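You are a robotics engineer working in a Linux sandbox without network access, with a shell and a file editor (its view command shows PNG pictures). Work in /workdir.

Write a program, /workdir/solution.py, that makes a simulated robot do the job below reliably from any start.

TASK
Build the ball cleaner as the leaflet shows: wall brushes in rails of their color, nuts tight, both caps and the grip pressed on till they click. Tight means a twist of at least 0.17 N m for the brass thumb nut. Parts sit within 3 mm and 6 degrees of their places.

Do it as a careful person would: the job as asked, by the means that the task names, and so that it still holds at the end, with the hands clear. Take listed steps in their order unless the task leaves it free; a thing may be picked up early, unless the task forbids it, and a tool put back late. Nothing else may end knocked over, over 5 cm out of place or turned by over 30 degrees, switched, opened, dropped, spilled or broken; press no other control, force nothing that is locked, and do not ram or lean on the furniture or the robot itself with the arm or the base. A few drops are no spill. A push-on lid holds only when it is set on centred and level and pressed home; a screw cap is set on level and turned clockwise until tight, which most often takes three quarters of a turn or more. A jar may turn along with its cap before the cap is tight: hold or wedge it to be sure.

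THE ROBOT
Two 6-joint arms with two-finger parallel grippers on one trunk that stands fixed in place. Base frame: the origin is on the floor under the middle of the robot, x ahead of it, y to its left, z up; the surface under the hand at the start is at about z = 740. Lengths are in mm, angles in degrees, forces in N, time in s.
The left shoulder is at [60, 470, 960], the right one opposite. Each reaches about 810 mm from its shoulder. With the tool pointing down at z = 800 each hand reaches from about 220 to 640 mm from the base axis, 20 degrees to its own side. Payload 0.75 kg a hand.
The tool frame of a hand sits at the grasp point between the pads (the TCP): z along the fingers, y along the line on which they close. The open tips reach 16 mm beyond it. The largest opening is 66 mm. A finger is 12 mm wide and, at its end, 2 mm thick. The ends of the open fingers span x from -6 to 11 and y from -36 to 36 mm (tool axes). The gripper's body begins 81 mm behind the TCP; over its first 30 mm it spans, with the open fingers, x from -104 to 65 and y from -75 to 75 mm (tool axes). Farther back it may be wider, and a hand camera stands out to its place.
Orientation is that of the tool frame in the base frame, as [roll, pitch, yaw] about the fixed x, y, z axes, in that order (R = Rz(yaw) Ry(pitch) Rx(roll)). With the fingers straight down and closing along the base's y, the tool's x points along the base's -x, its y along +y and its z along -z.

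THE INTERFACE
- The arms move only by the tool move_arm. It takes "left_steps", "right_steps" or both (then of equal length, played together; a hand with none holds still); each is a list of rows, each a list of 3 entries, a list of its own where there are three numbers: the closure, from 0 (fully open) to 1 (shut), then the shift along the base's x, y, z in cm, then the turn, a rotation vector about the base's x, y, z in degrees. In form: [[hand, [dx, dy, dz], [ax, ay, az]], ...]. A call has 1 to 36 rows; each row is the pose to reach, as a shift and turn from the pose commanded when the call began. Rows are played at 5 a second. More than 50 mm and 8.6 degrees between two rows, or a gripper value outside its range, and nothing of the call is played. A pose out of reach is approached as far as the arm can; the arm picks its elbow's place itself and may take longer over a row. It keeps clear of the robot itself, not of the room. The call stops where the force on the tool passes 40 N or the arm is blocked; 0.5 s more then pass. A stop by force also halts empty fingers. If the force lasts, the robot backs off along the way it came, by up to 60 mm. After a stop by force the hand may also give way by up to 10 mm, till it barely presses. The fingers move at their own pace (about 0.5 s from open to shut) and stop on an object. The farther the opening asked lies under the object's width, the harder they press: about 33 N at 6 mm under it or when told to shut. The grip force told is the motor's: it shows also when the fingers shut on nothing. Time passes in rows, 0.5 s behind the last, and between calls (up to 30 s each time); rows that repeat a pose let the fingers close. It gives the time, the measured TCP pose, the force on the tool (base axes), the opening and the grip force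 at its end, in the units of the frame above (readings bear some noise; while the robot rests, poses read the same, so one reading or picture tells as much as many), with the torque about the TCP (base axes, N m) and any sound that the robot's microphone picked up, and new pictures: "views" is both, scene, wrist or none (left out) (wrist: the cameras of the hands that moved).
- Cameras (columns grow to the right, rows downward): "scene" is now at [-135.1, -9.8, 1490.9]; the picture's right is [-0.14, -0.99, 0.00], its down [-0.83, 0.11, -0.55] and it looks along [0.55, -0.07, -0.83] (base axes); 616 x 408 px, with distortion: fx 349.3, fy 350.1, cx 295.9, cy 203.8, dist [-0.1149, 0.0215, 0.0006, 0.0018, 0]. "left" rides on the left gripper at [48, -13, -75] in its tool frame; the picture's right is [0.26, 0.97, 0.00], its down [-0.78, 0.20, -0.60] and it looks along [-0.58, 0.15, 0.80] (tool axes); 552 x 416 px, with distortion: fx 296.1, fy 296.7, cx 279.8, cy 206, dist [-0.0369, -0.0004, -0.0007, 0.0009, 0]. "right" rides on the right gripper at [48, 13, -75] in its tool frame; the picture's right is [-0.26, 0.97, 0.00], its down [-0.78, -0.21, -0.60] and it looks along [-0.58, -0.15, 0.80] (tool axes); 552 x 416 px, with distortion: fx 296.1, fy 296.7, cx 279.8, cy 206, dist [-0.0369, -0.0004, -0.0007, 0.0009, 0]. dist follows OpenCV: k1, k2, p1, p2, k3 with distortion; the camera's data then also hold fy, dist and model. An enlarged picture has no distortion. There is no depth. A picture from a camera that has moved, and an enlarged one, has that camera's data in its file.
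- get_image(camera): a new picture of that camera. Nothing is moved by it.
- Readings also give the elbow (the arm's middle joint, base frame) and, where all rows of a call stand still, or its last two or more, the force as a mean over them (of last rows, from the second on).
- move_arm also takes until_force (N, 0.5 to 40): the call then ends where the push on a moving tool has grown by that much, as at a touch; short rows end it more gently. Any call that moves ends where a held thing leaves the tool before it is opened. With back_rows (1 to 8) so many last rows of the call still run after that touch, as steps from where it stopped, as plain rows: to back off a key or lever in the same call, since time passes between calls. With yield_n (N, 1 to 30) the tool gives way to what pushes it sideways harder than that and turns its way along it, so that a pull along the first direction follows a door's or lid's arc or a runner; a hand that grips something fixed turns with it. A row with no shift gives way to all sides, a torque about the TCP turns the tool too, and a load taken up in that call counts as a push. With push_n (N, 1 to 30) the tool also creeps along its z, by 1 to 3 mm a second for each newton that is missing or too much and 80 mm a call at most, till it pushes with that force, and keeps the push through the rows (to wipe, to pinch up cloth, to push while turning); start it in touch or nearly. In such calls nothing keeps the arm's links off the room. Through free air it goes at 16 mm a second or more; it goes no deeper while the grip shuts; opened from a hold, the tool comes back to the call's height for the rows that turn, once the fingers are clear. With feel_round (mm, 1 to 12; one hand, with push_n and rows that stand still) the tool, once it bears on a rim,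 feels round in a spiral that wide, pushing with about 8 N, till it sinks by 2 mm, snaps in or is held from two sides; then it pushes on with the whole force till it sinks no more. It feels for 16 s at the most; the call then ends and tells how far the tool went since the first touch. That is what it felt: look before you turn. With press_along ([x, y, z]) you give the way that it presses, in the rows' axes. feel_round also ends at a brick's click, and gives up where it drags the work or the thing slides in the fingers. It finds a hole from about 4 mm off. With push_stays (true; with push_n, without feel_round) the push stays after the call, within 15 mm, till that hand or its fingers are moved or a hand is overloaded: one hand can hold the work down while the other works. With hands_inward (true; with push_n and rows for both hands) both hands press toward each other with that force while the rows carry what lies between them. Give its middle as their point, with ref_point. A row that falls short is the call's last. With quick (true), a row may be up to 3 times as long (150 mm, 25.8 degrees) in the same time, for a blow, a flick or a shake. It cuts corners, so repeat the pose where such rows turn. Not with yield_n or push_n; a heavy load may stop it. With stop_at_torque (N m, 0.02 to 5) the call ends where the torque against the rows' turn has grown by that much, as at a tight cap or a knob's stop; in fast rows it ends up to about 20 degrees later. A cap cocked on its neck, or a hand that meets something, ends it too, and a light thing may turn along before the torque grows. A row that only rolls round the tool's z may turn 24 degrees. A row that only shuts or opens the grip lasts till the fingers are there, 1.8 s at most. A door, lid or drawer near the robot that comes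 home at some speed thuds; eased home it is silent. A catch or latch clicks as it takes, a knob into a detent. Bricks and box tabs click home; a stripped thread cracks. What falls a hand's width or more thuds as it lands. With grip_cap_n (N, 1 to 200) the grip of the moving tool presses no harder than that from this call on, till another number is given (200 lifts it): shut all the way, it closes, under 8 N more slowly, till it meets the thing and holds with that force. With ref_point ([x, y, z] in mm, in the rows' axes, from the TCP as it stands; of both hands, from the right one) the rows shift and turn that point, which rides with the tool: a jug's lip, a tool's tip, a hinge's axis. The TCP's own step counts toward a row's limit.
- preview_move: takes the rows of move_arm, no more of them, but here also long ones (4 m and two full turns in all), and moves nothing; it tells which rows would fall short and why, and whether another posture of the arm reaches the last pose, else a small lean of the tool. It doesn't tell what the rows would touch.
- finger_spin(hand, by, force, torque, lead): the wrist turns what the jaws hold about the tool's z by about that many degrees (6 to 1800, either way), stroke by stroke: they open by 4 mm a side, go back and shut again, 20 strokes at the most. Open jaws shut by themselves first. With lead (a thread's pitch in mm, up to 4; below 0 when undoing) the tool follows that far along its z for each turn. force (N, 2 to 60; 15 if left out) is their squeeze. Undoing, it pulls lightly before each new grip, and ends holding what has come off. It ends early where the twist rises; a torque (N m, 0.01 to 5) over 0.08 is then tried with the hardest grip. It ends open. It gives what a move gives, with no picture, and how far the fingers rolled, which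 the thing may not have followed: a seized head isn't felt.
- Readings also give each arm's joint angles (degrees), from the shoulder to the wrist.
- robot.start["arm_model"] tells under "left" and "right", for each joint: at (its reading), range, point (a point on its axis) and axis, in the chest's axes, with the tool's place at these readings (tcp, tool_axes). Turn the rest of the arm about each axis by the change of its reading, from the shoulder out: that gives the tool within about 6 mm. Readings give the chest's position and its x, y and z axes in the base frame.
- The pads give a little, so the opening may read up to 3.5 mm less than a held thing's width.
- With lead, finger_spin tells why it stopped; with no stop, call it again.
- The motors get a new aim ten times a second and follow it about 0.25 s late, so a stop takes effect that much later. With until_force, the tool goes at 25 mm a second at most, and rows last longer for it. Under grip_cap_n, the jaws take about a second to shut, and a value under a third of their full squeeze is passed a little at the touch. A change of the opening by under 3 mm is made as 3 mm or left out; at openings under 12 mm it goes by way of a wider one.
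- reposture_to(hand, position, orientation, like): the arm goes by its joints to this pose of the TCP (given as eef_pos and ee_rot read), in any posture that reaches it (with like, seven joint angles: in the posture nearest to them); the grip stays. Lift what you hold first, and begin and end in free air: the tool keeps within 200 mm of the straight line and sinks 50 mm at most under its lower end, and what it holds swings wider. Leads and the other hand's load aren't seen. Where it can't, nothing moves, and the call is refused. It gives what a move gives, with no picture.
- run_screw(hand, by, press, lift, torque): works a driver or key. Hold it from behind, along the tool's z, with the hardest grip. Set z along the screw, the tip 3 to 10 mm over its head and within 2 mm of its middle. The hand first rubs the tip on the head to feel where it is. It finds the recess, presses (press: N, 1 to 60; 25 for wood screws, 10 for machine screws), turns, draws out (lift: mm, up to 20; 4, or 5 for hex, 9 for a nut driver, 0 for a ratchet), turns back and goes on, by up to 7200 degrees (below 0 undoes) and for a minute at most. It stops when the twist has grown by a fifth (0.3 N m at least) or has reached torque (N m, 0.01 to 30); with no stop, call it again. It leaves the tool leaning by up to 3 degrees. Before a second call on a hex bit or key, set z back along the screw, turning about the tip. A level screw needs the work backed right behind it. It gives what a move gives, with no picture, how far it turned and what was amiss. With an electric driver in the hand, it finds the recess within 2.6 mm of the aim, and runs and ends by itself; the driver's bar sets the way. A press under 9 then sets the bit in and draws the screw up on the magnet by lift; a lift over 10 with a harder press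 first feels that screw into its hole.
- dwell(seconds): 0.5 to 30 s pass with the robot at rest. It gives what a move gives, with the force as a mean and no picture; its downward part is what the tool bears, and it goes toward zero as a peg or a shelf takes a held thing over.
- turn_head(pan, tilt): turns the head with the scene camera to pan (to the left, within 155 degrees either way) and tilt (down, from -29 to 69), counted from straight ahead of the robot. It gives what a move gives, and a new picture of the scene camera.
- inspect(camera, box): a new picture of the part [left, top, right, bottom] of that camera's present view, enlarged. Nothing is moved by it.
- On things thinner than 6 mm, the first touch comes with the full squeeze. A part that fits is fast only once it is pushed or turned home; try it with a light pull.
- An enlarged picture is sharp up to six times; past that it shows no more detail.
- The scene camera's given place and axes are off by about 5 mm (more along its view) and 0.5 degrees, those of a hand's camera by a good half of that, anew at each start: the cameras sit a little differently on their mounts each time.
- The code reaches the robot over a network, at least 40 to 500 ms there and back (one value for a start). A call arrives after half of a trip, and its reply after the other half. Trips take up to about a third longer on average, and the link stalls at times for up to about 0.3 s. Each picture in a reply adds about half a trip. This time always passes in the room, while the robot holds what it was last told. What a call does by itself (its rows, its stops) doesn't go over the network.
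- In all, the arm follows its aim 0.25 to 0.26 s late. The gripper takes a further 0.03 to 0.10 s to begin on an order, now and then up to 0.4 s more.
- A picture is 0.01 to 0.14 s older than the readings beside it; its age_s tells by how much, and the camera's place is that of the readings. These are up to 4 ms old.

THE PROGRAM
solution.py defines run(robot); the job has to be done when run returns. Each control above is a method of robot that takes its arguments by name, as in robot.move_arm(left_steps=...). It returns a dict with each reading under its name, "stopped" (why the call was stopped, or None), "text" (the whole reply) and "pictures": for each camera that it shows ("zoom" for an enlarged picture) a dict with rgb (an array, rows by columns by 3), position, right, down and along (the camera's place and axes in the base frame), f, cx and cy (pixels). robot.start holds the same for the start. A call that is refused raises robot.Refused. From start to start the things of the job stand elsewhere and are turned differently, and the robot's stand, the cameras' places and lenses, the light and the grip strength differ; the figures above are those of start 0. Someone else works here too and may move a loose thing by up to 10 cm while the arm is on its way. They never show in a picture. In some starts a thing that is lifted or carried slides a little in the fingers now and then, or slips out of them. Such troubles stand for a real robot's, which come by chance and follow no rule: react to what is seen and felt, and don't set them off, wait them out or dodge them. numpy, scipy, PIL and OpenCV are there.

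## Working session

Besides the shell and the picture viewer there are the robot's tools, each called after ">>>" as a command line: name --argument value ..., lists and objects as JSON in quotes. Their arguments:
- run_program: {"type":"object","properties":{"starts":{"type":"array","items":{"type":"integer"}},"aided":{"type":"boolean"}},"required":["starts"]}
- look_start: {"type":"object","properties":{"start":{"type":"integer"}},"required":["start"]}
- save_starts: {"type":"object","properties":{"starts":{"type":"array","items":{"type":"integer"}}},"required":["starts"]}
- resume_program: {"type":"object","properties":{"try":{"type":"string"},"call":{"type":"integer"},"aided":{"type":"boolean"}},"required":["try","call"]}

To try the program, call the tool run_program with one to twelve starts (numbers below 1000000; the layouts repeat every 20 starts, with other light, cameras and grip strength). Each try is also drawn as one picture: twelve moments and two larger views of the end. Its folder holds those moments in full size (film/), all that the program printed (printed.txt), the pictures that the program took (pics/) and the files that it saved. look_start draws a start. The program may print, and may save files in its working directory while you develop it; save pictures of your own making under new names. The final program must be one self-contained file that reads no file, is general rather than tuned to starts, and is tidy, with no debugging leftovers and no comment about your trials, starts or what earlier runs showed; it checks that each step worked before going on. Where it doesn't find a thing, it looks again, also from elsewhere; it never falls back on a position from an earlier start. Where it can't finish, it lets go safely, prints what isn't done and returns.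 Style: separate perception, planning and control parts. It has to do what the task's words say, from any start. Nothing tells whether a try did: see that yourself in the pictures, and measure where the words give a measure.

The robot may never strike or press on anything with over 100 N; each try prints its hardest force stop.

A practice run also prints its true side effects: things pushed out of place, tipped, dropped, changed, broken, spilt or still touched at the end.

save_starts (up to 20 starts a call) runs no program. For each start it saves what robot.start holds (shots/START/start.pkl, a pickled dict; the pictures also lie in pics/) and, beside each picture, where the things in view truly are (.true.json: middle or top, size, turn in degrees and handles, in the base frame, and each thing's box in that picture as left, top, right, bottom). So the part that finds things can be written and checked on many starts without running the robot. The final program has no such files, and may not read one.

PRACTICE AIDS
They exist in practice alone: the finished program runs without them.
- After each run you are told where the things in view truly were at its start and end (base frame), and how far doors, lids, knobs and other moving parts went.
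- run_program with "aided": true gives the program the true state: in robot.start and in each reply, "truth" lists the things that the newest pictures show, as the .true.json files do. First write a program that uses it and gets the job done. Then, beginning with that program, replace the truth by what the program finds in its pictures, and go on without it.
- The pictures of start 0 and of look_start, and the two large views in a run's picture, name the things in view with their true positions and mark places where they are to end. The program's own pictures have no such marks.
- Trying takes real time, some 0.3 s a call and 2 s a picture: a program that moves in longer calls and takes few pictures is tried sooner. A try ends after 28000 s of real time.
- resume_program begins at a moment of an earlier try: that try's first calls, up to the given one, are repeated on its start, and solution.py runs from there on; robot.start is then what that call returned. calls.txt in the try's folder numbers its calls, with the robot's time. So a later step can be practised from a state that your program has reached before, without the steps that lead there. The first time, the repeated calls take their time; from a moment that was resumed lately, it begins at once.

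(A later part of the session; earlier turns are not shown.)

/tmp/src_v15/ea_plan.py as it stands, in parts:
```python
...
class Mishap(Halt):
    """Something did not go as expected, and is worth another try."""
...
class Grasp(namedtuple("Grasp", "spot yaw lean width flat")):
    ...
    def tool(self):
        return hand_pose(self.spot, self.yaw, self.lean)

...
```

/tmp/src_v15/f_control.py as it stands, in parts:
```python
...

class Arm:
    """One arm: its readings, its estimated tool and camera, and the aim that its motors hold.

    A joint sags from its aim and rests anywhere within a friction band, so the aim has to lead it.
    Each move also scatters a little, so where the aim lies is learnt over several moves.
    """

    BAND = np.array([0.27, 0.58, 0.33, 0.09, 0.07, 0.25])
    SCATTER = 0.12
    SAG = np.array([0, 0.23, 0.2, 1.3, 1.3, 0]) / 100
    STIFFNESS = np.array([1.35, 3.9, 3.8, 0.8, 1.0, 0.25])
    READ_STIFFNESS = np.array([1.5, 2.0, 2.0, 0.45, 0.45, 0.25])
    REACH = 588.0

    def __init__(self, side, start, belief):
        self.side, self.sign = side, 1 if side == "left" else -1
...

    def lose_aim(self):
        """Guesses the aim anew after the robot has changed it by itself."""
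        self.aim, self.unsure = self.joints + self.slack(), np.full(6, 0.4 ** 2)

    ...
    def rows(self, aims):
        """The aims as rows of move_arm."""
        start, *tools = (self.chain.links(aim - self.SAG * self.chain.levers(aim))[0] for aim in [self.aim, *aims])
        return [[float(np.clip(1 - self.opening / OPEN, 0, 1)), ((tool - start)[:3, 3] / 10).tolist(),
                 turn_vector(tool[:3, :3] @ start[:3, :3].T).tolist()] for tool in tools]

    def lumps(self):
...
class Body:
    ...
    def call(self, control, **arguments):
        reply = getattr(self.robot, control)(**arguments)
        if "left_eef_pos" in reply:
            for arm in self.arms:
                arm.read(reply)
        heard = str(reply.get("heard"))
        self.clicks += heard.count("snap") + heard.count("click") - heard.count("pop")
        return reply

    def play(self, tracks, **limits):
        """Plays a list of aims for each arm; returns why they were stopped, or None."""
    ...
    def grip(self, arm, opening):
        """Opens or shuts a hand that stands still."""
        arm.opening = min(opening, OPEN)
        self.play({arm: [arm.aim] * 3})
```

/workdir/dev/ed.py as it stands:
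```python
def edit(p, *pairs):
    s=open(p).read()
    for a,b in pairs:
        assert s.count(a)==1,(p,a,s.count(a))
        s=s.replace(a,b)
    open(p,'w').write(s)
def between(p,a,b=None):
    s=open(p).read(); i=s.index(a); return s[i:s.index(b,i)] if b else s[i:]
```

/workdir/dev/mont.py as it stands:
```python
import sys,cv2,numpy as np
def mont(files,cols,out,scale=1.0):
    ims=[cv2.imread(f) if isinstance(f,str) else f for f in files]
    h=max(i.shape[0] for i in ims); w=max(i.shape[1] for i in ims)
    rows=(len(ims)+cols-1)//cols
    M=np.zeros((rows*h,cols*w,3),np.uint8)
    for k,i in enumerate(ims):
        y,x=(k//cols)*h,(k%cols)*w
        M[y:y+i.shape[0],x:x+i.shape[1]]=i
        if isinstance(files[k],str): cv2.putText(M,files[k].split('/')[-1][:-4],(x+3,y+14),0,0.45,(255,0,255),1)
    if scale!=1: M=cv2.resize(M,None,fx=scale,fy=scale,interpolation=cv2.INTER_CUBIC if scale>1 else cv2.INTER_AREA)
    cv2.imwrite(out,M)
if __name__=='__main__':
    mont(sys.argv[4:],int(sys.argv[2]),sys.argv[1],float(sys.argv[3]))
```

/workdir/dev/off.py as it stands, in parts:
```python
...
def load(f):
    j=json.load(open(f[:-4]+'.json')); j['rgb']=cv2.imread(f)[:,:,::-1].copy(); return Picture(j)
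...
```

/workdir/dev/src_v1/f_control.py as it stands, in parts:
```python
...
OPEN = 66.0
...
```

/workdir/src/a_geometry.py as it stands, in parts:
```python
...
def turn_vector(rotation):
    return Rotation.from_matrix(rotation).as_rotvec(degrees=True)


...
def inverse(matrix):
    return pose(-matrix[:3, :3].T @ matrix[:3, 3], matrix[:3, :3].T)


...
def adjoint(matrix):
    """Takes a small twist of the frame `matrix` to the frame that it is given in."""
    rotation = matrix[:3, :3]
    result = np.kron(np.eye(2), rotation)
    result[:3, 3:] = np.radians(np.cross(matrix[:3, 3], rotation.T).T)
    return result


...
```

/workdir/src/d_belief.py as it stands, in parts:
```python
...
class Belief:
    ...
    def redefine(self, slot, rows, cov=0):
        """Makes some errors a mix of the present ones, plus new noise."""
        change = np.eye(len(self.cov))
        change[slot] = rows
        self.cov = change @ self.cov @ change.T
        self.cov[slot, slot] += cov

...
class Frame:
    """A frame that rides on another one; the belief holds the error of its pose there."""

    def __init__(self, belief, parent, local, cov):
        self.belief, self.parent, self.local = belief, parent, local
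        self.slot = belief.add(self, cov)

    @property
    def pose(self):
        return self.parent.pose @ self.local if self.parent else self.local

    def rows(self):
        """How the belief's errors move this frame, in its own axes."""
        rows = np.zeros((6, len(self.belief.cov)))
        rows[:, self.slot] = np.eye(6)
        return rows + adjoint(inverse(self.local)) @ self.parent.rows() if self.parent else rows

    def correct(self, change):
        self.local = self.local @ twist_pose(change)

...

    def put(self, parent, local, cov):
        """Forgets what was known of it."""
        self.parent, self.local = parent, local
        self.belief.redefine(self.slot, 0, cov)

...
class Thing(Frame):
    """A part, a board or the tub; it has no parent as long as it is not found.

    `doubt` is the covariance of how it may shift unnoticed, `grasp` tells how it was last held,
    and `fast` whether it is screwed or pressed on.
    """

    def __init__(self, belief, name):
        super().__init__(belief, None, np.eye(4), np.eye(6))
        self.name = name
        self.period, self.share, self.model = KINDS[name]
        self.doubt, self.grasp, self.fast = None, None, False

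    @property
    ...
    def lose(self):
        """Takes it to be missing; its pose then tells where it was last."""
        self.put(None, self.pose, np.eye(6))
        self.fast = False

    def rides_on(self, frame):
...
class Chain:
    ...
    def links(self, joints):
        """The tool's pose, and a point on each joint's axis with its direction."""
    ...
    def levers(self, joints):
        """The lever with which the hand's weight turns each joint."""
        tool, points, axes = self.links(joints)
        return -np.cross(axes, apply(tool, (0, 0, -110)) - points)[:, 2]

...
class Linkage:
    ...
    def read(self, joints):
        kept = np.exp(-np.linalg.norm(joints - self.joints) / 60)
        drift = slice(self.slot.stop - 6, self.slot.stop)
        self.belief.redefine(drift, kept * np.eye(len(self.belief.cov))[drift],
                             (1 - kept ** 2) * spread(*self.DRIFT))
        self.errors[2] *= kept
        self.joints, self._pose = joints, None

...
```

View /tmp/m.jpg

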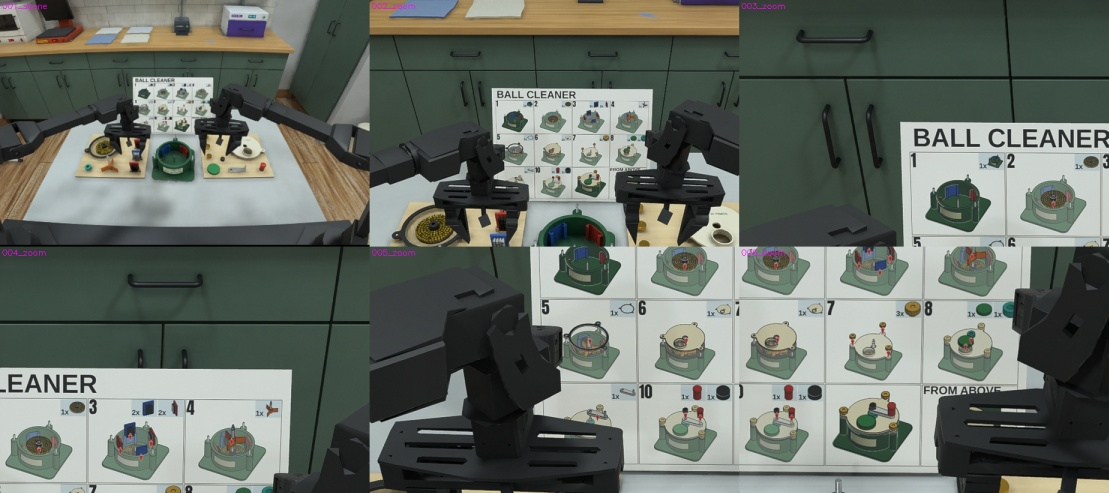

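```bash
cd /workdir && for i in 6 7 8; do echo "--- $i"; grep -n "PINCH crank" runs/015_start$i/say.txt | head -1; awk '/PINCH crank/{f=1} f' runs/015_start$i/say.txt | grep -E "PINCH|PRESS|RELEASED|TRUTH (crank|grip|rotor|shaft)|strain|>>|MISHAP|HALT" | cut -c1-210 | head -48; done
```

```text
--- 6
326:[190 275.5] ===== PINCH crank right [  0 -16   9] -90 0 at [ 468. -249.  749.]
[190 275.5] ===== PINCH crank right [  0 -16   9] -90 0 at [ 468. -249.  749.]
[212 305.1]   RELEASED crank [-2.1 -1.4 -1.5  3.3  0.2  1.2]
[212 305.1]    TRUTH rotor [-0.9 -1.1 40. ] 0.0 {'size': [78.0, 68.0, 88.0], 'tilt': 2, 'foot_top_z': [778.0, 870.0]}
[212 305.1]    TRUTH crank [ -0.3  -3.2 106. ] 0.0 {'size': [83.0, 24.0, 36.0], 'tilt': 7, 'foot_top_z': [841.0, 886.0]}
[212 305.1] ===== PINCH shaft cap right [0 0 9] 200 0 at [ 530. -220.  750.]
[231 329.4]    TRUTH shaft cap [ -1.1  -1.8 122.2] 39.0 {'size': [21.0, 21.0, 16.0], 'tilt': 6, 'foot_top_z': [861.0, 879.0]}
[234 332.7]   RELEASED shaft cap [ 0.1 -0.  -0.2 -0.4 -3.3 -0. ]
[234 332.7]    TRUTH rotor [ 0.1 -1.2 40. ] 0.0 {'size': [78.0, 68.0, 88.0], 'tilt': 2, 'foot_top_z': [779.0, 870.0]}
[234 332.7]    TRUTH shaft cap [ -0.2  -2.9 122.2] 39.0 {'size': [21.0, 21.0, 16.0], 'tilt': 2, 'foot_top_z': [861.0, 878.0]}
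[234 332.7] ===== PRESS shaft cap right 200 0 touch [299.3 -39.2 894.5]
[242 341.8]    >> move_arm None || heard: snap
[242 341.8]   strain [299.6 -38.5 892.6] F [ 0.9  3.6 13. ] T [-0.03  0.    0.03] w 0.0 clicks 1
[243 343.4]   strain [299.1 -38.9 892.8] F [-1.  -0.4  0.1] T [-0.02  0.11  0.  ] w 0.0 clicks 1
[244 344.9] ===== PINCH grip right [ 0  0 22] 200 0 at [ 472. -392.  750.]
[262 369.3]    >> move_arm None || heard: pop
[263 370.5]    >> move_arm None || heard: snap
[266 373.8]    >> move_arm None || heard: pop
[277 388.0]    >> move_arm None || heard: snap
[281 391.5] MISHAP the grip is not where it was
[281 391.5]   RELEASED grip [0. 0. 0. 0. 0. 0.]
[281 391.5]    TRUTH rotor [-1.  -1.9 41. ] -10.0 {'size': [78.0, 68.0, 88.0], 'tilt': 3, 'foot_top_z': [778.0, 871.0]}
[322 411.4] HALT the grip is nowhere to be seen
[323 411.4]    TRUTH rotor [-1.  -1.9 41. ] -10.0 {'size': [78.0, 68.0, 88.0], 'tilt': 3, 'foot_top_z': [778.0, 871.0]}
[323 411.4]    TRUTH crank [ -1.3  -5.2 106. ] -10.0 {'size': [83.0, 24.0, 36.0], 'tilt': 8, 'foot_top_z': [839.0, 887.0]}
[323 411.4]    TRUTH shaft cap [ -1.3  -4.8 122.2] 35.0 {'size': [21.0, 21.0, 16.0], 'tilt': 3, 'foot_top_z': [861.0, 878.0]}
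--- 7
266:[161 265.0] ===== PINCH crank right [  0 -16   9] -90 0 at [ 476. -250.  748.]
[161 265.0] ===== PINCH crank right [  0 -16   9] -90 0 at [ 476. -250.  748.]
[184 298.5]   RELEASED crank [-0.3 -1.1 -0.7  5.   1.   0.9]
[184 298.5]    TRUTH rotor [ 0.1 -1.2 40. ] 0.0 {'size': [78.0, 68.0, 88.0], 'tilt': 2, 'foot_top_z': [779.0, 870.0]}
[184 298.5]    TRUTH crank [  0.8  -2.2 107. ] 0.0 {'size': [83.0, 24.0, 36.0], 'tilt': 7, 'foot_top_z': [841.0, 886.0]}
[184 298.5] ===== PINCH shaft cap right [0 0 9] 200 0 at [ 538. -220.  749.]
[202 323.9]    TRUTH shaft cap [  0.    0.1 122.2] 40.0 {'size': [21.0, 21.0, 16.0], 'tilt': 5, 'foot_top_z': [861.0, 879.0]}
[205 327.8]   RELEASED shaft cap [ 0.8  1.1  0.6 -1.  -3.3  0. ]
[205 327.8]    TRUTH rotor [ 0.1 -1.2 40. ] 0.0 {'size': [78.0, 68.0, 88.0], 'tilt': 2, 'foot_top_z': [779.0, 870.0]}
[205 327.8]    TRUTH shaft cap [  0.9  -1.9 122.2] 40.0 {'size': [21.0, 21.0, 16.0], 'tilt': 2, 'foot_top_z': [861.0, 878.0]}
[205 327.8] ===== PRESS shaft cap right 200 0 touch [296.  -38.7 894.3]
[215 340.1]   strain [296.7 -39.7 892.1] F [-0.5 -2.9  8.3] T [ 0.09 -0.01  0.03] w 0.0 clicks 0
[216 341.9]    >> move_arm None || heard: snap
[216 341.9]   strain [296.6 -37.  891. ] F [-0.2  0.9 18.9] T [ 0.08 -0.14  0.01] w 0.0 clicks 1
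[217 343.6]   strain [296.1 -37.  891.1] F [-1.6 -2.6 -0.9] T [ 0.08 -0.01  0.01] w 0.0 clicks 1
[218 345.1] ===== PINCH grip right [ 0  0 22] 200 0 at [ 478. -392.  749.]
[239 374.2]   RELEASED grip [ 0.5  0.9  3.1  0.3  0.1 -0. ]
[239 374.2]    TRUTH rotor [ 0.1 -1.2 41. ] 0.0 {'size': [78.0, 68.0, 88.0], 'tilt': 3, 'foot_top_z': [778.0, 871.0]}
[239 374.2] ===== PRESS grip right 200 0 touch [ 300.  -107.   913.4]
[247 383.8]    >> move_arm None || heard: pop
[247 383.8]   strain [ 299.2 -112.4  904.8] F [ 0.9 -0.5  8.4] T [-0.09  0.01  0.  ] w 0.0 clicks 0
[248 385.5]    >> move_arm None || heard: snap
[248 385.5]   strain [ 303.1 -115.8  898.7] F [ 1.7 -3.9 18.3] T [-0.09 -0.04 -0.01] w 0.0 clicks 1
[249 387.2]   strain [ 306.7 -116.1  898.1] F [ 1.  -6.4 30.9] T [-0.01 -0.03  0.02] w 0.0 clicks 1
[250 388.9]   strain [ 309.1 -116.4  898. ] F [ 3.5 -5.  37.3] T [ 0.01 -0.05 -0.01] w 0.0 clicks 1
[251 390.9]    >> move_arm stopped in row 5 (right hand): the force on the tool passed its limit at 40 N (the readings are from after the stop); the commanded pose is now the measured one || stopped in row 5 (r
[251 390.9]   strain [ 311.3 -116.5  900. ] F [1.5 0.4 5.7] T [0.01 0.03 0.07] w 0.0 clicks 1
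[252 392.6]   strain [ 312.4 -114.2  904. ] F [-0.9 -0.4 -0.6] T [-0.01 -0.04 -0.02] w 0.0 clicks 1
[253 394.1] ===== PRESS grip right 200 0 touch [ 299.8 -107.3  913.3]
[261 403.3]   strain [ 310.6 -116.1  900.5] F [2.9 0.7 9. ] T [0.06 0.03 0.08] w 0.0 clicks 1
[262 405.0]   strain [ 312.6 -117.3  898.1] F [-0.3 -1.7 21.6] T [-0.02 -0.03  0.02] w 0.0 clicks 1
[263 406.8]   strain [ 314.6 -117.3  897.5] F [ 2.2 -2.8 31.2] T [ 0.03  0.03 -0.01] w 0.2 clicks 1
[264 408.5]   strain [ 316.  -117.2  897.4] F [ 1.7 -2.4 36.1] T [ 0.05 -0.04 -0.08] w 0.4 clicks 1
[265 410.4]    >> move_arm stopped in row 5 (right hand): the force on the tool passed its limit at 40 N (the readings are from after the stop); the commanded pose is now the measured one || stopped in row 5 (r
[265 410.4]   strain [ 315.6 -116.   899.7] F [0.2 1.4 3.9] T [ 0.03 -0.03  0.07] w 0.4 clicks 1
[266 412.1]   strain [ 316.  -114.5  902.2] F [-0.1 -0.7  0. ] T [ 0.08 -0.06 -0.08] w 0.2 clicks 1
[267 413.7] ===== PRESS shaft cap right 60 0 touch [293.6 -40.2 893. ]
[269 415.4] MISHAP the shaft cap is not where it was
[274 421.7] ===== PINCH grip right [ 0  0 22] 200 0 at [ 303. -104.  856.]
[306 462.7] MISHAP the grip is not where it was
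[306 462.7]   RELEASED grip [0. 0. 0. 0. 0. 0.]
[306 462.7]    TRUTH rotor [-1.   0.3 40. ] 8.0 {'size': [78.0, 68.0, 88.0], 'tilt': 0, 'foot_top_z': [780.0, 868.0]}
[306 462.7] HALT the grip is not where it was
[308 467.4]    TRUTH rotor [-1.   0.3 40. ] 8.0 {'size': [78.0, 68.0, 88.0], 'tilt': 0, 'foot_top_z': [780.0, 868.0]}
[308 467.4]    TRUTH crank [-33.4 -11.1  90. ] 37.0 {'size': [83.0, 24.0, 36.0], 'tilt': 86, 'foot_top_z': [825.0, 869.0]}
--- 8
476:[268 371.2] ===== PINCH crank right [  0 -16   9] -90 0 at [ 466. -247.  747.]
[268 371.2] ===== PINCH crank right [  0 -16   9] -90 0 at [ 466. -247.  747.]
[291 402.8]   RELEASED crank [-1.  -2.1 -1.6  2.7  0.6  0.7]
[291 402.8]    TRUTH rotor [-0.  -1.9 40. ] -1.0 {'size': [78.0, 68.0, 88.0], 'tilt': 3, 'foot_top_z': [778.0, 870.0]}
[291 402.8]    TRUTH crank [  1.   -4.3 106. ] -1.0 {'size': [83.0, 24.0, 36.0], 'tilt': 7, 'foot_top_z': [840.0, 886.0]}
[291 402.8] ===== PINCH shaft cap right [0 0 9] 200 0 at [ 530. -219.  747.]
[326 447.5] MISHAP the shaft cap does not go in
[339 461.8]    TRUTH shaft cap [ -0.1  -0.8 135.2] 40.0 {'size': [21.0, 21.0, 16.0], 'tilt': 6, 'foot_top_z': [874.0, 893.0]}
[342 465.5] MISHAP the shaft cap is not where it was
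[342 465.5]   RELEASED shaft cap [0. 0. 0. 0. 0. 0.]
[342 465.5]    TRUTH rotor [-0.  -1.9 40. ] -1.0 {'size': [78.0, 68.0, 88.0], 'tilt': 2, 'foot_top_z': [779.0, 870.0]}
[342 465.5]    TRUTH shaft cap [-3.4 24.7 91.2] 85.0 {'size': [21.0, 21.0, 16.0], 'tilt': 90, 'foot_top_z': [827.0, 851.0]}
[383 488.6] HALT the shaft cap is nowhere to be seen
[383 488.6] ===== PINCH grip right [ 0  0 22] 200 0 at [ 469. -393.  747.]
```

```bash
cd /workdir && grep -h ">>" runs/01[345]_start*/say.txt | sed -E 's/^\[[0-9]+ [0-9.]+\] +//' | sed -E 's/[0-9]+(\.[0-9]+)?/N/g' | cut -c1-260 | sort | uniq -c | sort -rn | head -20; grep -h "fit .* tub" runs/015_start*/say.txt | awk '{for(i=1;i<=NF;i++) if($i=="share") print $4, int($(i+1)*10)/10}' | sort | uniq -c; grep -h REJECTED runs/015_start*/say.txt | cut -c1-110 | head -40
```

```text
     11 >> move_arm None || heard: snap
      4 >> finger_spin None || fingers rolled: N | strokes: N
      3 >> move_arm stopped in row N (right hand): the held thing left the tool; the commanded pose is now the measured one || stopped in row N (right hand): the held thing left the tool; the commanded pose is now the measured one
      3 >> move_arm stopped in row N (right hand): it sank and bears again, or is held from two sides; the commanded pose is now the measured one || the right tool went since the first touch: [-N, -N, -N] | stopped in row N (right hand): it sank and bears again, or is
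      3 >> move_arm None || heard: pop
      2 >> move_arm stopped in row N (right hand): the torque grew by the amount asked; the commanded pose is now the measured one || stopped in row N (right hand): the torque grew by the amount asked; the commanded pose is now the measured one
      2 >> move_arm stopped in row N (right hand): the force on the tool passed its limit at N N (the readings are from after the stop); the commanded pose is now the measured one || stopped in row N (right hand): the force on the tool passed its limit at N N (the rea
      1 >> move_arm stopped in row N (right hand): it sank and bears again, or is held from two sides; the commanded pose is now the measured one || the right tool went since the first touch: [-N, N, -N] | stopped in row N (right hand): it sank and bears again, or is 
      1 >> move_arm None || the right tool went since the first touch: [N, -N, N]
      1 >> move_arm None || the right tool went since the first touch: [-N, -N, N]
      1 >> move_arm None || the right tool went since the first touch: [-N, -N, -N]
      1 >> finger_spin the twist at the wrist rose to the torque asked for || fingers rolled: N | strokes: N | stopped: the twist at the wrist rose to the torque asked for
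      1 >> finger_spin the grip shut on nothing || fingers rolled: N | strokes: N | stopped: the grip shut on nothing
      1 >> finger_spin it turns too hard, or the strokes slip, at about N N m || fingers rolled: N | strokes: N | stopped: it turns too hard, or the strokes slip, at about N N m
      3 left 0.4
      3 left 0.5
     32 left 0.6
     81 left 0.7
     20 left 0.8
      4 right 0.2
      2 right 0.3
     10 right 0.4
     53 right 0.5
    121 right 0.6
     59 right 0.7
      2 right 0.8
     37 scene 0.5
     98 scene 0.6
     17 scene 0.7
[170 291.9]   fit right tub+ share 0.23 n 176 twist [ 3.5  1.6  1.1  0.2 -0.5  0. ] 0.1s REJECTED
[172 293.6]   fit right tub+ share 0.23 n 166 twist [ 0.9 -2.9 -0.4 -0.3  0.1  0.2] 0.1s REJECTED
[180 301.9]   fit right tub+ share 0.38 n 213 twist [ 1.   1.   2.3 -0.1 -0.6  1.1] 0.1s REJECTED
[339 472.4]   fit right tub+ share 0.23 n 184 twist [ 1.9  1.5  0.8 -0.3 -0.1  1.1] 0.1s REJECTED
[341 474.1]   fit right tub+ share 0.26 n 181 twist [ 1.8  1.2  0.2  0.3 -0.2 -0.9] 0.1s REJECTED
[349 482.4]   fit right tub+ share 0.36 n 210 twist [-1.2  0.7  2.1  0.2 -0.   0.8] 0.1s REJECTED
[281 391.5]   fit right grip share 0.11 n 87 twist [-1.2 -0.3 -3.1  0.3  5.1  0.2] 0.0s REJECTED
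[284 397.3]   fit scene grip share 0.29 n 99 twist [-0.9 -0.8  2.4 -1.1 -2.9 -0. ] 0.0s REJECTED
[269 415.4]   fit right shaft cap share 0.37 n 50 twist [ 1.5 -1.3 -4.9  0.2  1.5 -0.1] 0.0s REJECTED
[285 437.8]   fit right crank share 0.09 n 84 twist [-0.   1.3 -0.6 -0.7 -0.2 -0.2] 0.0s REJECTED
[287 439.7]   fit right crank share 0.05 n 59 twist [-0.2  0.9 -0.5 -0.2 -0.2 -0.1] 0.0s REJECTED
[296 450.3]   fit right crank share 0.07 n 35 twist [ 0.8  0.6  0.2 -0.3  0.2  0.3] 0.0s REJECTED
[303 458.8]   fit right crank share 0.05 n 23 twist [ 0.5  0.5 -0.  -0.1  0.1  0.3] 0.0s REJECTED
[306 462.7]   fit right grip share 0.38 n 48 twist [ 3.8  0.6  5.  -0.9  4.7 -0.1] 0.0s REJECTED
[342 465.5]   fit right shaft cap share 0.41 n 58 twist [ 4.5  1.2 -2.1 -1.7  0.7 -0. ] 0.0s REJECTED
[345 471.7]   fit scene shaft cap share 0.39 n 60 twist [ 1.5 -0.7  1.2  1.8  2.1 -0. ] 0.0s REJECTED
```

```bash
cd /workdir && grep -l "tub+ share 0.23" runs/015_start*/say.txt; f=$(grep -l "170 291.9" runs/015_start*/say.txt); d=$(dirname $f); grep -n -B12 -A6 "170 291.9.*tub" $f | cut -c1-150; python3 dev/mont.py /tmp/m.jpg 2 0.6 $d/o_170_right.jpg $d/o_180_right.jpg
```

```text
runs/015_start5/say.txt
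264-[161 284.5] move r by [ 2.1 -2.6 17.9] off [ 0.7 -1.4  0.4] Fz -0.2 w 42.9
265-[162 284.5]   fit right tub+ share 0.60 n 247 twist [-0.6  0.1  0.7  0.2  0.1  0.1] 0.1s 
266-[162 284.5]   fit right nut share 0.76 n 64 twist [-0.1  0.2  0.3  0.7 -0.3  0. ] 0.0s 
267-[163 286.1] move r by [ -1.2   1.1 -24.9] off [-0.3  0.2  0.6] Fz 2.7 w 42.9
268-[164 286.1]   fit right tub+ share 0.60 n 219 twist [ 0.1 -0.2 -0.7 -0.  -0.1 -0.2] 0.1s 
269-[164 286.1]   fit right nut share 0.82 n 64 twist [ 0.3 -0.2  0.4  0.4 -0.1 -0. ] 0.0s 
270-[165 287.7] move r by [ -0.1  -0.2 -19. ] off [0.1 0.5 0.5] Fz 2.1 w 42.9
271-[166 289.1] grip right 0 -> 23.5 32.4 [ 1.2 -0.1  5.9]
272-[167 290.5] move r by [ 0. -0. 28.] off [ -2.2  -3.4 -15.8] Fz -18.4 w 22.2
273-[168 290.5]   fit right nut share 0.86 n 38 twist [-1.3 -0.2 -1.2  1.6 -0.9  0. ] 0.0s 
274-[168 290.5]   in hand [-0.8 -0.  -1.1  1.6 -1.  -0.1]
275-[169 291.9] move r by [ 2.5  1.9 22. ] off [-1.4 -0.1 -3.6] Fz -15.0 w 22.4
276:[170 291.9]   fit right tub+ share 0.23 n 176 twist [ 3.5  1.6  1.1  0.2 -0.5  0. ] 0.1s REJECTED
277-[170 291.9]   fit right nut share 0.82 n 39 twist [ 0.1  0.2 -2.6  3.6 -6.5  0.1] 0.0s 
278-[171 293.6] move r by [  0.7  -2.1 -11. ] off [-2.9 -6.3  0.1] Fz -9.4 w 22.4
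279-[172 293.6]   fit right tub+ share 0.23 n 166 twist [ 0.9 -2.9 -0.4 -0.3  0.1  0.2] 0.1s REJECTED
280-[172 293.6]   fit right nut share 0.82 n 40 twist [ 1.1  0.6 -0.4  3.  -4.7  0.2] 0.0s 
281-[173 295.0] move r by [ 2.8  5.1 -3.4] off [-0.9 -2.3 -1.1] Fz -8.1 w 22.4
282-[173 295.0]   before lower [ 2.5  1.  16.3  0.1 -0.6  0.4] aside [0 0]
```

View /tmp/m.jpg

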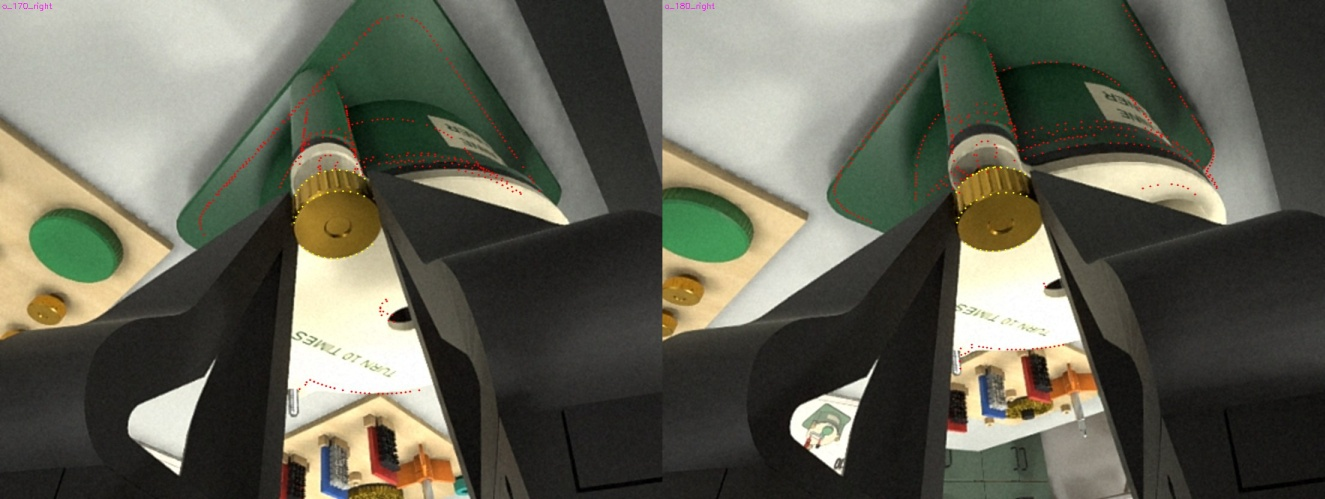

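```bash
cd /workdir && cat > /tmp/e1.py <<'EOF'
exec(open('dev/ed.py').read())
p='src/f_control.py'
edit(p,
("BAND = np.array([0.27, 0.58, 0.33, 0.09, 0.07, 0.25])","BAND = np.array([0.23, 0.74, 0.35, 0.04, 0.12, 0.17])"),
('''        reply = getattr(self.robot, control)(**arguments)
''','''        try:
            reply = getattr(self.robot, control)(**arguments)
        except self.robot.Refused as refusal:
            raise Mishap(f"{control} was refused: {refusal}") from refusal
'''),
('''        arm.opening = min(opening, OPEN)
        self.play({arm: [arm.aim] * 3})
''','''        arm.opening = min(opening, OPEN)
        self.play({arm: [arm.aim] * 3}, grip_cap_n=FULL_SQUEEZE)

    def roll(self, arm, angle, pace=22, **limits):
        """Waits for the fingers, then rolls the wrist to an angle; returns why it was stopped, or None."""
        count = int(abs(angle - arm.aim[5]) / pace) + 1
        aims = np.linspace(arm.aim, np.r_[arm.aim[:5], angle], count + 1)
        start = arm.chain.links(arm.aim - arm.SAG * arm.chain.levers(arm.aim))[2][5]
        rows = [[arm.closure, [0, 0, 0], ((aim - arm.aim)[5] * start).tolist()] for aim in aims]
        stopped = self.call("move_arm", **{f"{arm.side}_steps": rows}, **limits)["stopped"]
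        arm.aim = aims[-1]
        if stopped:
            arm.lose_aim()
        return stopped
'''),
('''        return [[float(np.clip(1 - self.opening / OPEN, 0, 1)), ((tool - start)[:3, 3] / 10).tolist(),
                 turn_vector(tool[:3, :3] @ start[:3, :3].T).tolist()] for tool in tools]
''','''        return [[self.closure, ((tool - start)[:3, 3] / 10).tolist(),
                 turn_vector(tool[:3, :3] @ start[:3, :3].T).tolist()] for tool in tools]
'''),
('''    def lose_aim(self):''','''    @property
    def closure(self):
        return float(np.clip(1 - self.opening / OPEN, 0, 1))

    def lose_aim(self):'''),
('''

class Arm:
''','''
FULL_SQUEEZE = 200


class Arm:
'''))
edit('src/d_belief.py',
('''    def put(self, parent, local, cov):''','''    def shift(self, offset):
        """Moves the frame by an offset in its own axes, and its errors with it."""
        self.local = self.local @ offset
        self.belief.redefine(self.slot, adjoint(inverse(offset)) @ np.eye(len(self.belief.cov))[self.slot])

    def put(self, parent, local, cov):'''),
('''    and `fast` whether it is screwed or pressed on.
''','''    `fast` whether it is screwed or pressed on, and `misses` where a hand has looked for it in vain.
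'''),
("self.doubt, self.grasp, self.fast = None, None, False","self.doubt, self.grasp, self.fast, self.misses = None, None, False, []"),
('''        """Takes it to be missing; its pose then tells where it was last."""
        self.put(None, self.pose, np.eye(6))
        self.fast = False
''','''        """Takes it to be missing; its pose then tells where it was last."""
        self.put(None, self.pose, np.eye(6))
'''))
EOF
python3 /tmp/e1.py && python3 - <<'EOF'
import pickle,numpy as np
s=pickle.load(open('/workdir/shots/0/start.pkl','rb'))
m=s['arm_model']['right']
print(np.round(m['axis'],3)); print(np.round(m['point'],1)); print(m['tcp'], np.round(m['tool_axes'],3)); print(m['range'])
EOF
grep -h -E "spun|more" runs/015_start[239]/say.txt | cut -c1-170 | head -60
```

```text
[[ 0.     0.     1.   ]
 [-0.786  0.618  0.   ]
 [ 0.     0.     0.   ]
 [-0.786  0.618  0.   ]
 [ 0.618  0.786  0.023]
 [-0.786  0.618  0.001]
 [-0.014 -0.017 -1.   ]]
[[  60.  -470.   -48. ]
 [  60.  -470.     0. ]
 [  60.  -470.     0. ]
 [ 146.4 -360.2  272.1]
 [ 270.  -203.   276.6]
 [ 331.8 -124.4  278.8]
 [ 330.3 -126.1  174.1]]
[329.1, -127.7, 79.1] [[-1.    -0.005  0.013]
 [-0.005  1.    -0.016]
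 [-0.013 -0.017 -1.   ]]
[[-175.0, 175.0], [-104.0, 70.0], [0.0, 0.0], [2.0, 178.0], [-175.0, 175.0], [-105.0, 126.0], [-175.0, 175.0]]
[133 195.4]   spun own 0 150 None [   0.3   -0.1    5.    -3.     0.1 -148.8] F [ 0.2 -2.7  9.4] T [-0.04 -0.12  0.17] w 24.0 J7 147.0
[141 208.5]   spun own 1 150 None [ 2.2  0.9  4.1  0.1 -0.6 -5.9] F [-2.1 -3.6  8.7] T [-0.08 -0.07  0.11] w 22.4 J7 4.0
[143 210.8]   spun own 1 150 None [  -1.6   -1.     3.5   -4.4    0.7 -155.1] F [0.3 0.6 4.3] T [-0.09 -0.03  0.05] w 22.4 J7 154.0
[151 222.8]   spun own 2 150 None [ 3.2  0.6  1.8  0.4 -0.3 -5.8] F [-3.1 -3.8  8.5] T [-0.26  0.16  0.07] w 23.0 J7 5.0
[153 225.2]   spun own 2 150 None [  -2.7   -2.     0.9   -5.2    1.5 -154.8] F [ 0.  -0.2  2.1] T [-0.09 -0.05  0.1 ] w 23.0 J7 154.0
[161 237.7]   spun own 3 150 None [ 4.4  0.2 -1.5  0.9  0.1 -4.9] F [-4.1 -8.2  7.5] T [-0.06 -0.03  0.08] w 22.4 J7 5.0
[163 240.0]   spun own 3 150 None [  -3.7   -1.9   -2.5   -6.1    2.2 -153.9] F [ 0.7 -0.2  1. ] T [-0.14 -0.17  0.12] w 21.8 J7 154.0
[171 251.9]   spun own 4 150 stopped in row 6 (right hand): the torque grew by the amount asked; the commanded pose is now the measured one [ 1.5  2.7 -3.5  3.7 -0.2 60. 
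[173 253.4]    more [ 0.08 -0.07  0.09] -59.95 -59.66
[174 254.8]    more [ 0.13 -0.06  0.09] -59.38 -59.16
[175 256.3]    more [ 0.16 -0.12  0.15] -58.71 -58.66
[254 347.4]   spun own 0 150 None [  -1.6   -1.8    4.4   -2.6   -4.  -148.3] F [2.1 1.7 8.8] T [-0.18  0.11  0.09] w 23.7 J7 141.0
[262 359.4]   spun own 1 150 None [  0.4  -0.4   3.5   0.9  -1.5 -11.5] F [-4.7 -5.8  3.3] T [-0.13 -0.19  0.09] w 24.0 J7 5.0
[264 361.8]   spun own 1 149 None [  -3.1   -3.2    2.8   -4.6   -4.2 -161.2] F [0.9 1.5 2.1] T [-0.12 -0.01  0.07] w 23.7 J7 154.0
[272 375.0]   spun own 2 150 None [  2.2   0.7   1.3   1.1  -1.2 -11.1] F [-5.5 -6.1  5.1] T [-0.04 -0.09  0.12] w 22.4 J7 4.0
[274 377.4]   spun own 2 150 None [  -4.5   -5.3    0.6   -6.2   -4.1 -160.3] F [-1.  -2.3  0. ] T [ 0.05 -0.12  0.03] w 22.4 J7 154.0
[282 389.3]   spun own 3 150 None [  1.    0.5  -1.4   1.2  -0.3 -10.7] F [-3.2 -4.9  6.7] T [-0.27  0.07  0.09] w 22.7 J7 4.0
[284 391.7]   spun own 3 150 None [  -4.3   -4.4   -2.7   -6.9   -3.8 -160.2] F [-1.3 -0.5  2.8] T [-0.08 -0.01  0.05] w 22.4 J7 154.0
[292 403.7]   spun own 4 150 None [  0.8   0.4  -4.8   1.1   0.4 -10.9] F [-7.9 -9.4  5.7] T [-0.09 -0.07  0.1 ] w 23.0 J7 5.0
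[294 406.2]   spun own 4 149 None [  -4.7   -4.9   -5.7   -8.    -3.4 -160. ] F [0.2 1.  4.7] T [-0.17  0.06  0.08] w 22.7 J7 155.0
[302 418.6]   spun own 5 150 stopped in row 6 (right hand): the torque grew by the amount asked; the commanded pose is now the measured one [-3.4  1.8 -5.4  4.4  2.7 45.8
[304 420.2]    more [-0.14  0.18 -0.02] -51.43 -51.21
[305 421.6]    more [-0.12  0.13  0.07] -51.22 -50.71
[306 423.0]    more [-0.11  0.11  0.1 ] -50.95 -50.21
[144 211.1]   spun own 0 150 None [   0.7   -0.9    4.8   -2.2    0.9 -150. ] F [-0.2 -1.7  9.6] T [ 0.15 -0.03  0.07] w 23.8 J7 143.0
[152 223.6]   spun own 1 150 None [  2.4   0.4   4.9   0.1   0.5 -11.3] F [ 1.3 -0.5  1.7] T [ 0.15 -0.18  0.18] w 23.5 J7 5.0
[154 226.1]   spun own 1 149 None [  -0.5   -0.6    4.2   -3.3    1.8 -160.8] F [1.2 1.6 2.4] T [ 0.06 -0.04  0.05] w 22.3 J7 154.0
[162 238.5]   spun own 2 150 None [  2.8   0.8   3.4   0.4   0.8 -10.8] F [1.9 2.  6.8] T [-0.17 -0.08  0.14] w 23.4 J7 5.0
[164 240.9]   spun own 2 149 None [   0.8    0.2    2.6   -3.9    2.6 -160.3] F [1.2 1.6 4.4] T [ 0.04 -0.08  0.07] w 23.1 J7 154.0
[172 253.3]   spun own 3 150 None [  2.7   1.2   2.2   0.9   1.8 -10.1] F [1.2 1.1 2.1] T [ 0.   -0.19  0.06] w 23.8 J7 5.0
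[174 255.8]   spun own 3 149 None [   1.2    0.8    1.5   -4.7    3.6 -160. ] F [2.5 1.5 4.5] T [ 0.07 -0.11  0.06] w 23.8 J7 155.0
[182 269.1]   spun own 4 150 None [ 3.2  2.1  1.4  1.5  2.6 -9.7] F [3.3 3.5 4.9] T [-0.08 -0.03  0.09] w 22.3 J7 5.0
[184 271.6]   spun own 4 149 None [   1.5    1.3    0.4   -5.2    4.5 -158.9] F [2.2 3.5 6.7] T [-0.1   0.01  0.06] w 22.3 J7 154.0
[192 284.0]   spun own 5 150 None [ 4.6  2.3 -0.   2.   2.8 -8.8] F [1.3 1.4 4.1] T [-0.14 -0.08  0.08] w 23.5 J7 5.0
[194 286.4]   spun own 5 149 None [  -0.1    1.    -0.8   -6.4    5.2 -158.4] F [1.6 2.6 5.7] T [-0.06  0.06  0.03] w 22.3 J7 154.0
[202 298.8]   spun own 6 150 None [ 4.4  2.6 -2.4  2.3  3.5 -8.1] F [2.  2.2 2.1] T [-0.15 -0.11  0.1 ] w 23.7 J7 4.0
[204 301.5]   spun own 6 149 None [  -0.1    1.2   -3.3   -7.2    6.1 -157.7] F [2.7 4.2 3. ] T [-0.11  0.01  0.08] w 22.3 J7 155.0
[284 400.6]   spun own 0 147 None [  -0.7   -2.2    5.7   -2.9   -0.  -146.2] F [1.4 1.9 5.9] T [-0.16  0.01  0.09] w 22.3 J7 154.0
[292 412.9]   spun own 1 150 None [ 0.5  0.   5.7  0.7 -0.8  3.1] F [ -9.8 -12.8   5.1] T [-0.03 -0.1   0.12] w 23.1 J7 5.0
[294 415.4]   spun own 1 149 None [  -2.4   -4.7    5.1   -4.     0.2 -145.8] F [0.8 0.4 5.1] T [-0.13  0.08  0.1 ] w 22.5 J7 154.0
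[302 428.6]   spun own 2 150 None [ 0.8 -1.1  5.3  0.7 -0.6  3.3] F [ -9.9 -13.9   5.7] T [ 0.05 -0.06  0.06] w 23.4 J7 5.0
[304 431.1]   spun own 2 150 None [  -4.1   -5.7    5.1   -4.7    0.3 -145.7] F [0.5 0.1 1.4] T [-0.05  0.18  0.08] w 22.8 J7 154.0
[312 443.5]   spun own 3 150 None [-1.4 -2.4  3.6  0.8  0.3  4. ] F [-5.  -5.6  6.8] T [-0.28  0.11  0.09] w 22.3 J7 5.0
[314 445.9]   spun own 3 150 None [  -3.6   -6.     2.8   -4.9    0.5 -145.5] F [0. 0. 3.] T [-0.01  0.04  0.09] w 22.3 J7 154.0
[322 458.5]   spun own 4 150 None [-0.7 -2.2  2.   0.9  0.4  3.8] F [ -8.9 -12.1   7.4] T [-0.17  0.05  0.11] w 22.4 J7 5.0
[324 461.0]   spun own 4 149 None [  -4.4   -7.2    1.1   -5.6    0.8 -145.3] F [0.1 0.2 1.9] T [-0.1   0.05  0.07] w 22.3 J7 154.0
[332 474.2]   spun own 5 150 None [-0.6 -2.8 -0.3  1.5  0.8  4.5] F [-4.6 -5.   9.6] T [-0.3   0.16  0.11] w 22.3 J7 5.0
[334 476.7]   spun own 5 149 None [  -6.5   -8.6   -0.8   -6.7    1.4 -144.7] F [1.5 3.9 2.5] T [-0.08  0.11  0.05] w 22.3 J7 154.0
[342 488.9]   spun own 6 150 None [-2.7 -3.8 -1.3  1.5  1.6  5.1] F [-5.1 -6.1 10.4] T [-0.29  0.26  0.06] w 22.3 J7 5.0
[344 491.4]   spun own 6 150 None [  -7.    -8.7   -2.6   -7.1    1.9 -144.2] F [-0.4  0.9  3.1] T [-0.15  0.01  0.07] w 22.3 J7 154.0
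```

```bash
cd /workdir && python3 - <<'EOF'
import pickle,numpy as np
np.set_printoptions(precision=1,suppress=True,linewidth=200)
for run,a,b in (('015_start9',294,315),('015_start2',143,164)):
    D=pickle.load(open(f'runs/{run}/log.pkl','rb'))
    for e in D['log'][a-1:b]:
        if e['name']!='move_arm': continue
        r=e['reply']; last=e['args']['right_steps'][-1]
        print(e['n'],len(e['args']['right_steps']),round(last[0],2),np.round(np.array(last[1])*10,1),np.round(last[2],1),'| pos',np.array(r['right_eef_pos']),'J',np.array(r['right_joint angles'])[[0,1,3,4,5,6]],'F',np.array(r['right_force']),'w',r['right_grip_width'])
    print()
EOF
```

```text
143 8 1.0 [-0.  -0.2 -0. ] [  10.2    6.9 -149.5] | pos [ 264.1 -115.8  850.5] J [ 61.1  18.5 107.4  -2.7  50.1 153.8] F [0.3 0.6 4.3] w 22.4
145 5 1.0 [0.1 3.6 6.1] [ 1.  -0.7  1.3] | pos [ 264.2 -115.8  850.6] J [ 61.1  18.5 107.4  -2.7  50.  154.1] F [0.6 2.4 2.3] w 22.4
146 3 0.5 [0. 0. 0.] [0. 0. 0.] | pos [ 263.7 -114.7  850.4] J [ 61.1  18.5 107.5  -2.4  49.7 153.7] F [1.1 1.8 0.4] w 33.3
147 8 0.5 [0.  0.2 0. ] [-12.5 -10.5 158.6] | pos [ 264.3 -116.5  850.4] J [ 61.1  18.5 107.5  -2.9  50.1  -4.4] F [ 0.4 -0.1  0.9] w 33.3
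148 7 0.5 [-0.1 -0.2 -0. ] [-10.9  -9.2 138.8] | pos [ 265.1 -114.9  850.6] J [  61.1   18.5  107.5   -3.    49.6 -143.9] F [ 2.5  3.1 -0.5] w 33.3
149 3 1.0 [0. 0. 0.] [0. 0. 0.] | pos [ 265.8 -115.6  850.5] J [  61.    18.5  107.5   -3.2   49.6 -144.7] F [ 2.2  0.6 -0.1] w 23.4
150 2 1.0 [ 0.3 -2.5 -7.7] [-0.5 -0.1 -0.1] | pos [ 265.9 -115.5  850.4] J [  61.1   18.4  107.7   -3.4   49.4 -144.5] F [ 0.7 -1.6 10.1] w 23.4
151 8 1.0 [0.1 0.2 0. ] [  12.     8.5 -149.3] | pos [ 262.9 -119.   848.9] J [ 61.2  18.4 108.   -3.2  50.1   4.9] F [-3.1 -3.8  8.5] w 23.0
153 8 1.0 [-0.  -0.2 -0. ] [  12.     8.5 -148.9] | pos [ 263.2 -114.4  848.1] J [ 61.4  18.5 108.   -3.3  48.8 154.2] F [ 0.  -0.2  2.1] w 23.0
155 5 1.0 [-1.2  4.   5.3] [ 1.  -0.7  1.2] | pos [ 263.2 -114.1  848.1] J [ 61.4  18.5 108.   -3.2  48.7 153.8] F [2.5 1.3 1.3] w 22.7
156 3 0.5 [0. 0. 0.] [0. 0. 0.] | pos [ 264.2 -113.4  848. ] J [ 61.4  18.5 108.   -3.3  48.3 154. ] F [ 0.9  1.6 -1. ] w 32.6
157 8 0.5 [0.  0.2 0. ] [-14.4 -12.  158.5] | pos [ 263.2 -115.1  847.8] J [ 61.4  18.5 108.   -3.3  48.9  -4.7] F [ 0.7 -0.1 -0.1] w 32.6
158 7 0.5 [-0.1 -0.2 -0. ] [-12.6 -10.5 138.7] | pos [ 263.9 -113.6  848. ] J [  61.5   18.5  108.1   -3.4   48.4 -144. ] F [ 0.9  1.7 -0.4] w 32.6
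159 3 1.0 [0. 0. 0.] [0. 0. 0.] | pos [ 265.6 -115.7  848. ] J [  61.2   18.5  108.1   -3.7   48.5 -144.8] F [2.7 0.5 0.1] w 23.7
160 2 1.0 [ 1.  -4.1 -7.9] [-0.7  0.1 -0.2] | pos [ 265.7 -115.7  847.9] J [  61.3   18.4  108.4   -3.9   48.1 -144.6] F [ 0.1 -0.5  8.7] w 23.4
161 8 1.0 [0.1 0.2 0. ] [  13.3    9.4 -149.1] | pos [ 261.7 -119.9  845.7] J [ 61.5  18.4 108.8  -3.7  49.    4.6] F [-4.1 -8.2  7.5] w 22.4
163 8 1.0 [-0.  -0.2 -0. ] [  13.3    9.4 -149. ] | pos [ 263.3 -113.6  844.8] J [ 61.6  18.6 108.7  -3.7  47.2 153.9] F [ 0.7 -0.2  1. ] w 21.8
```

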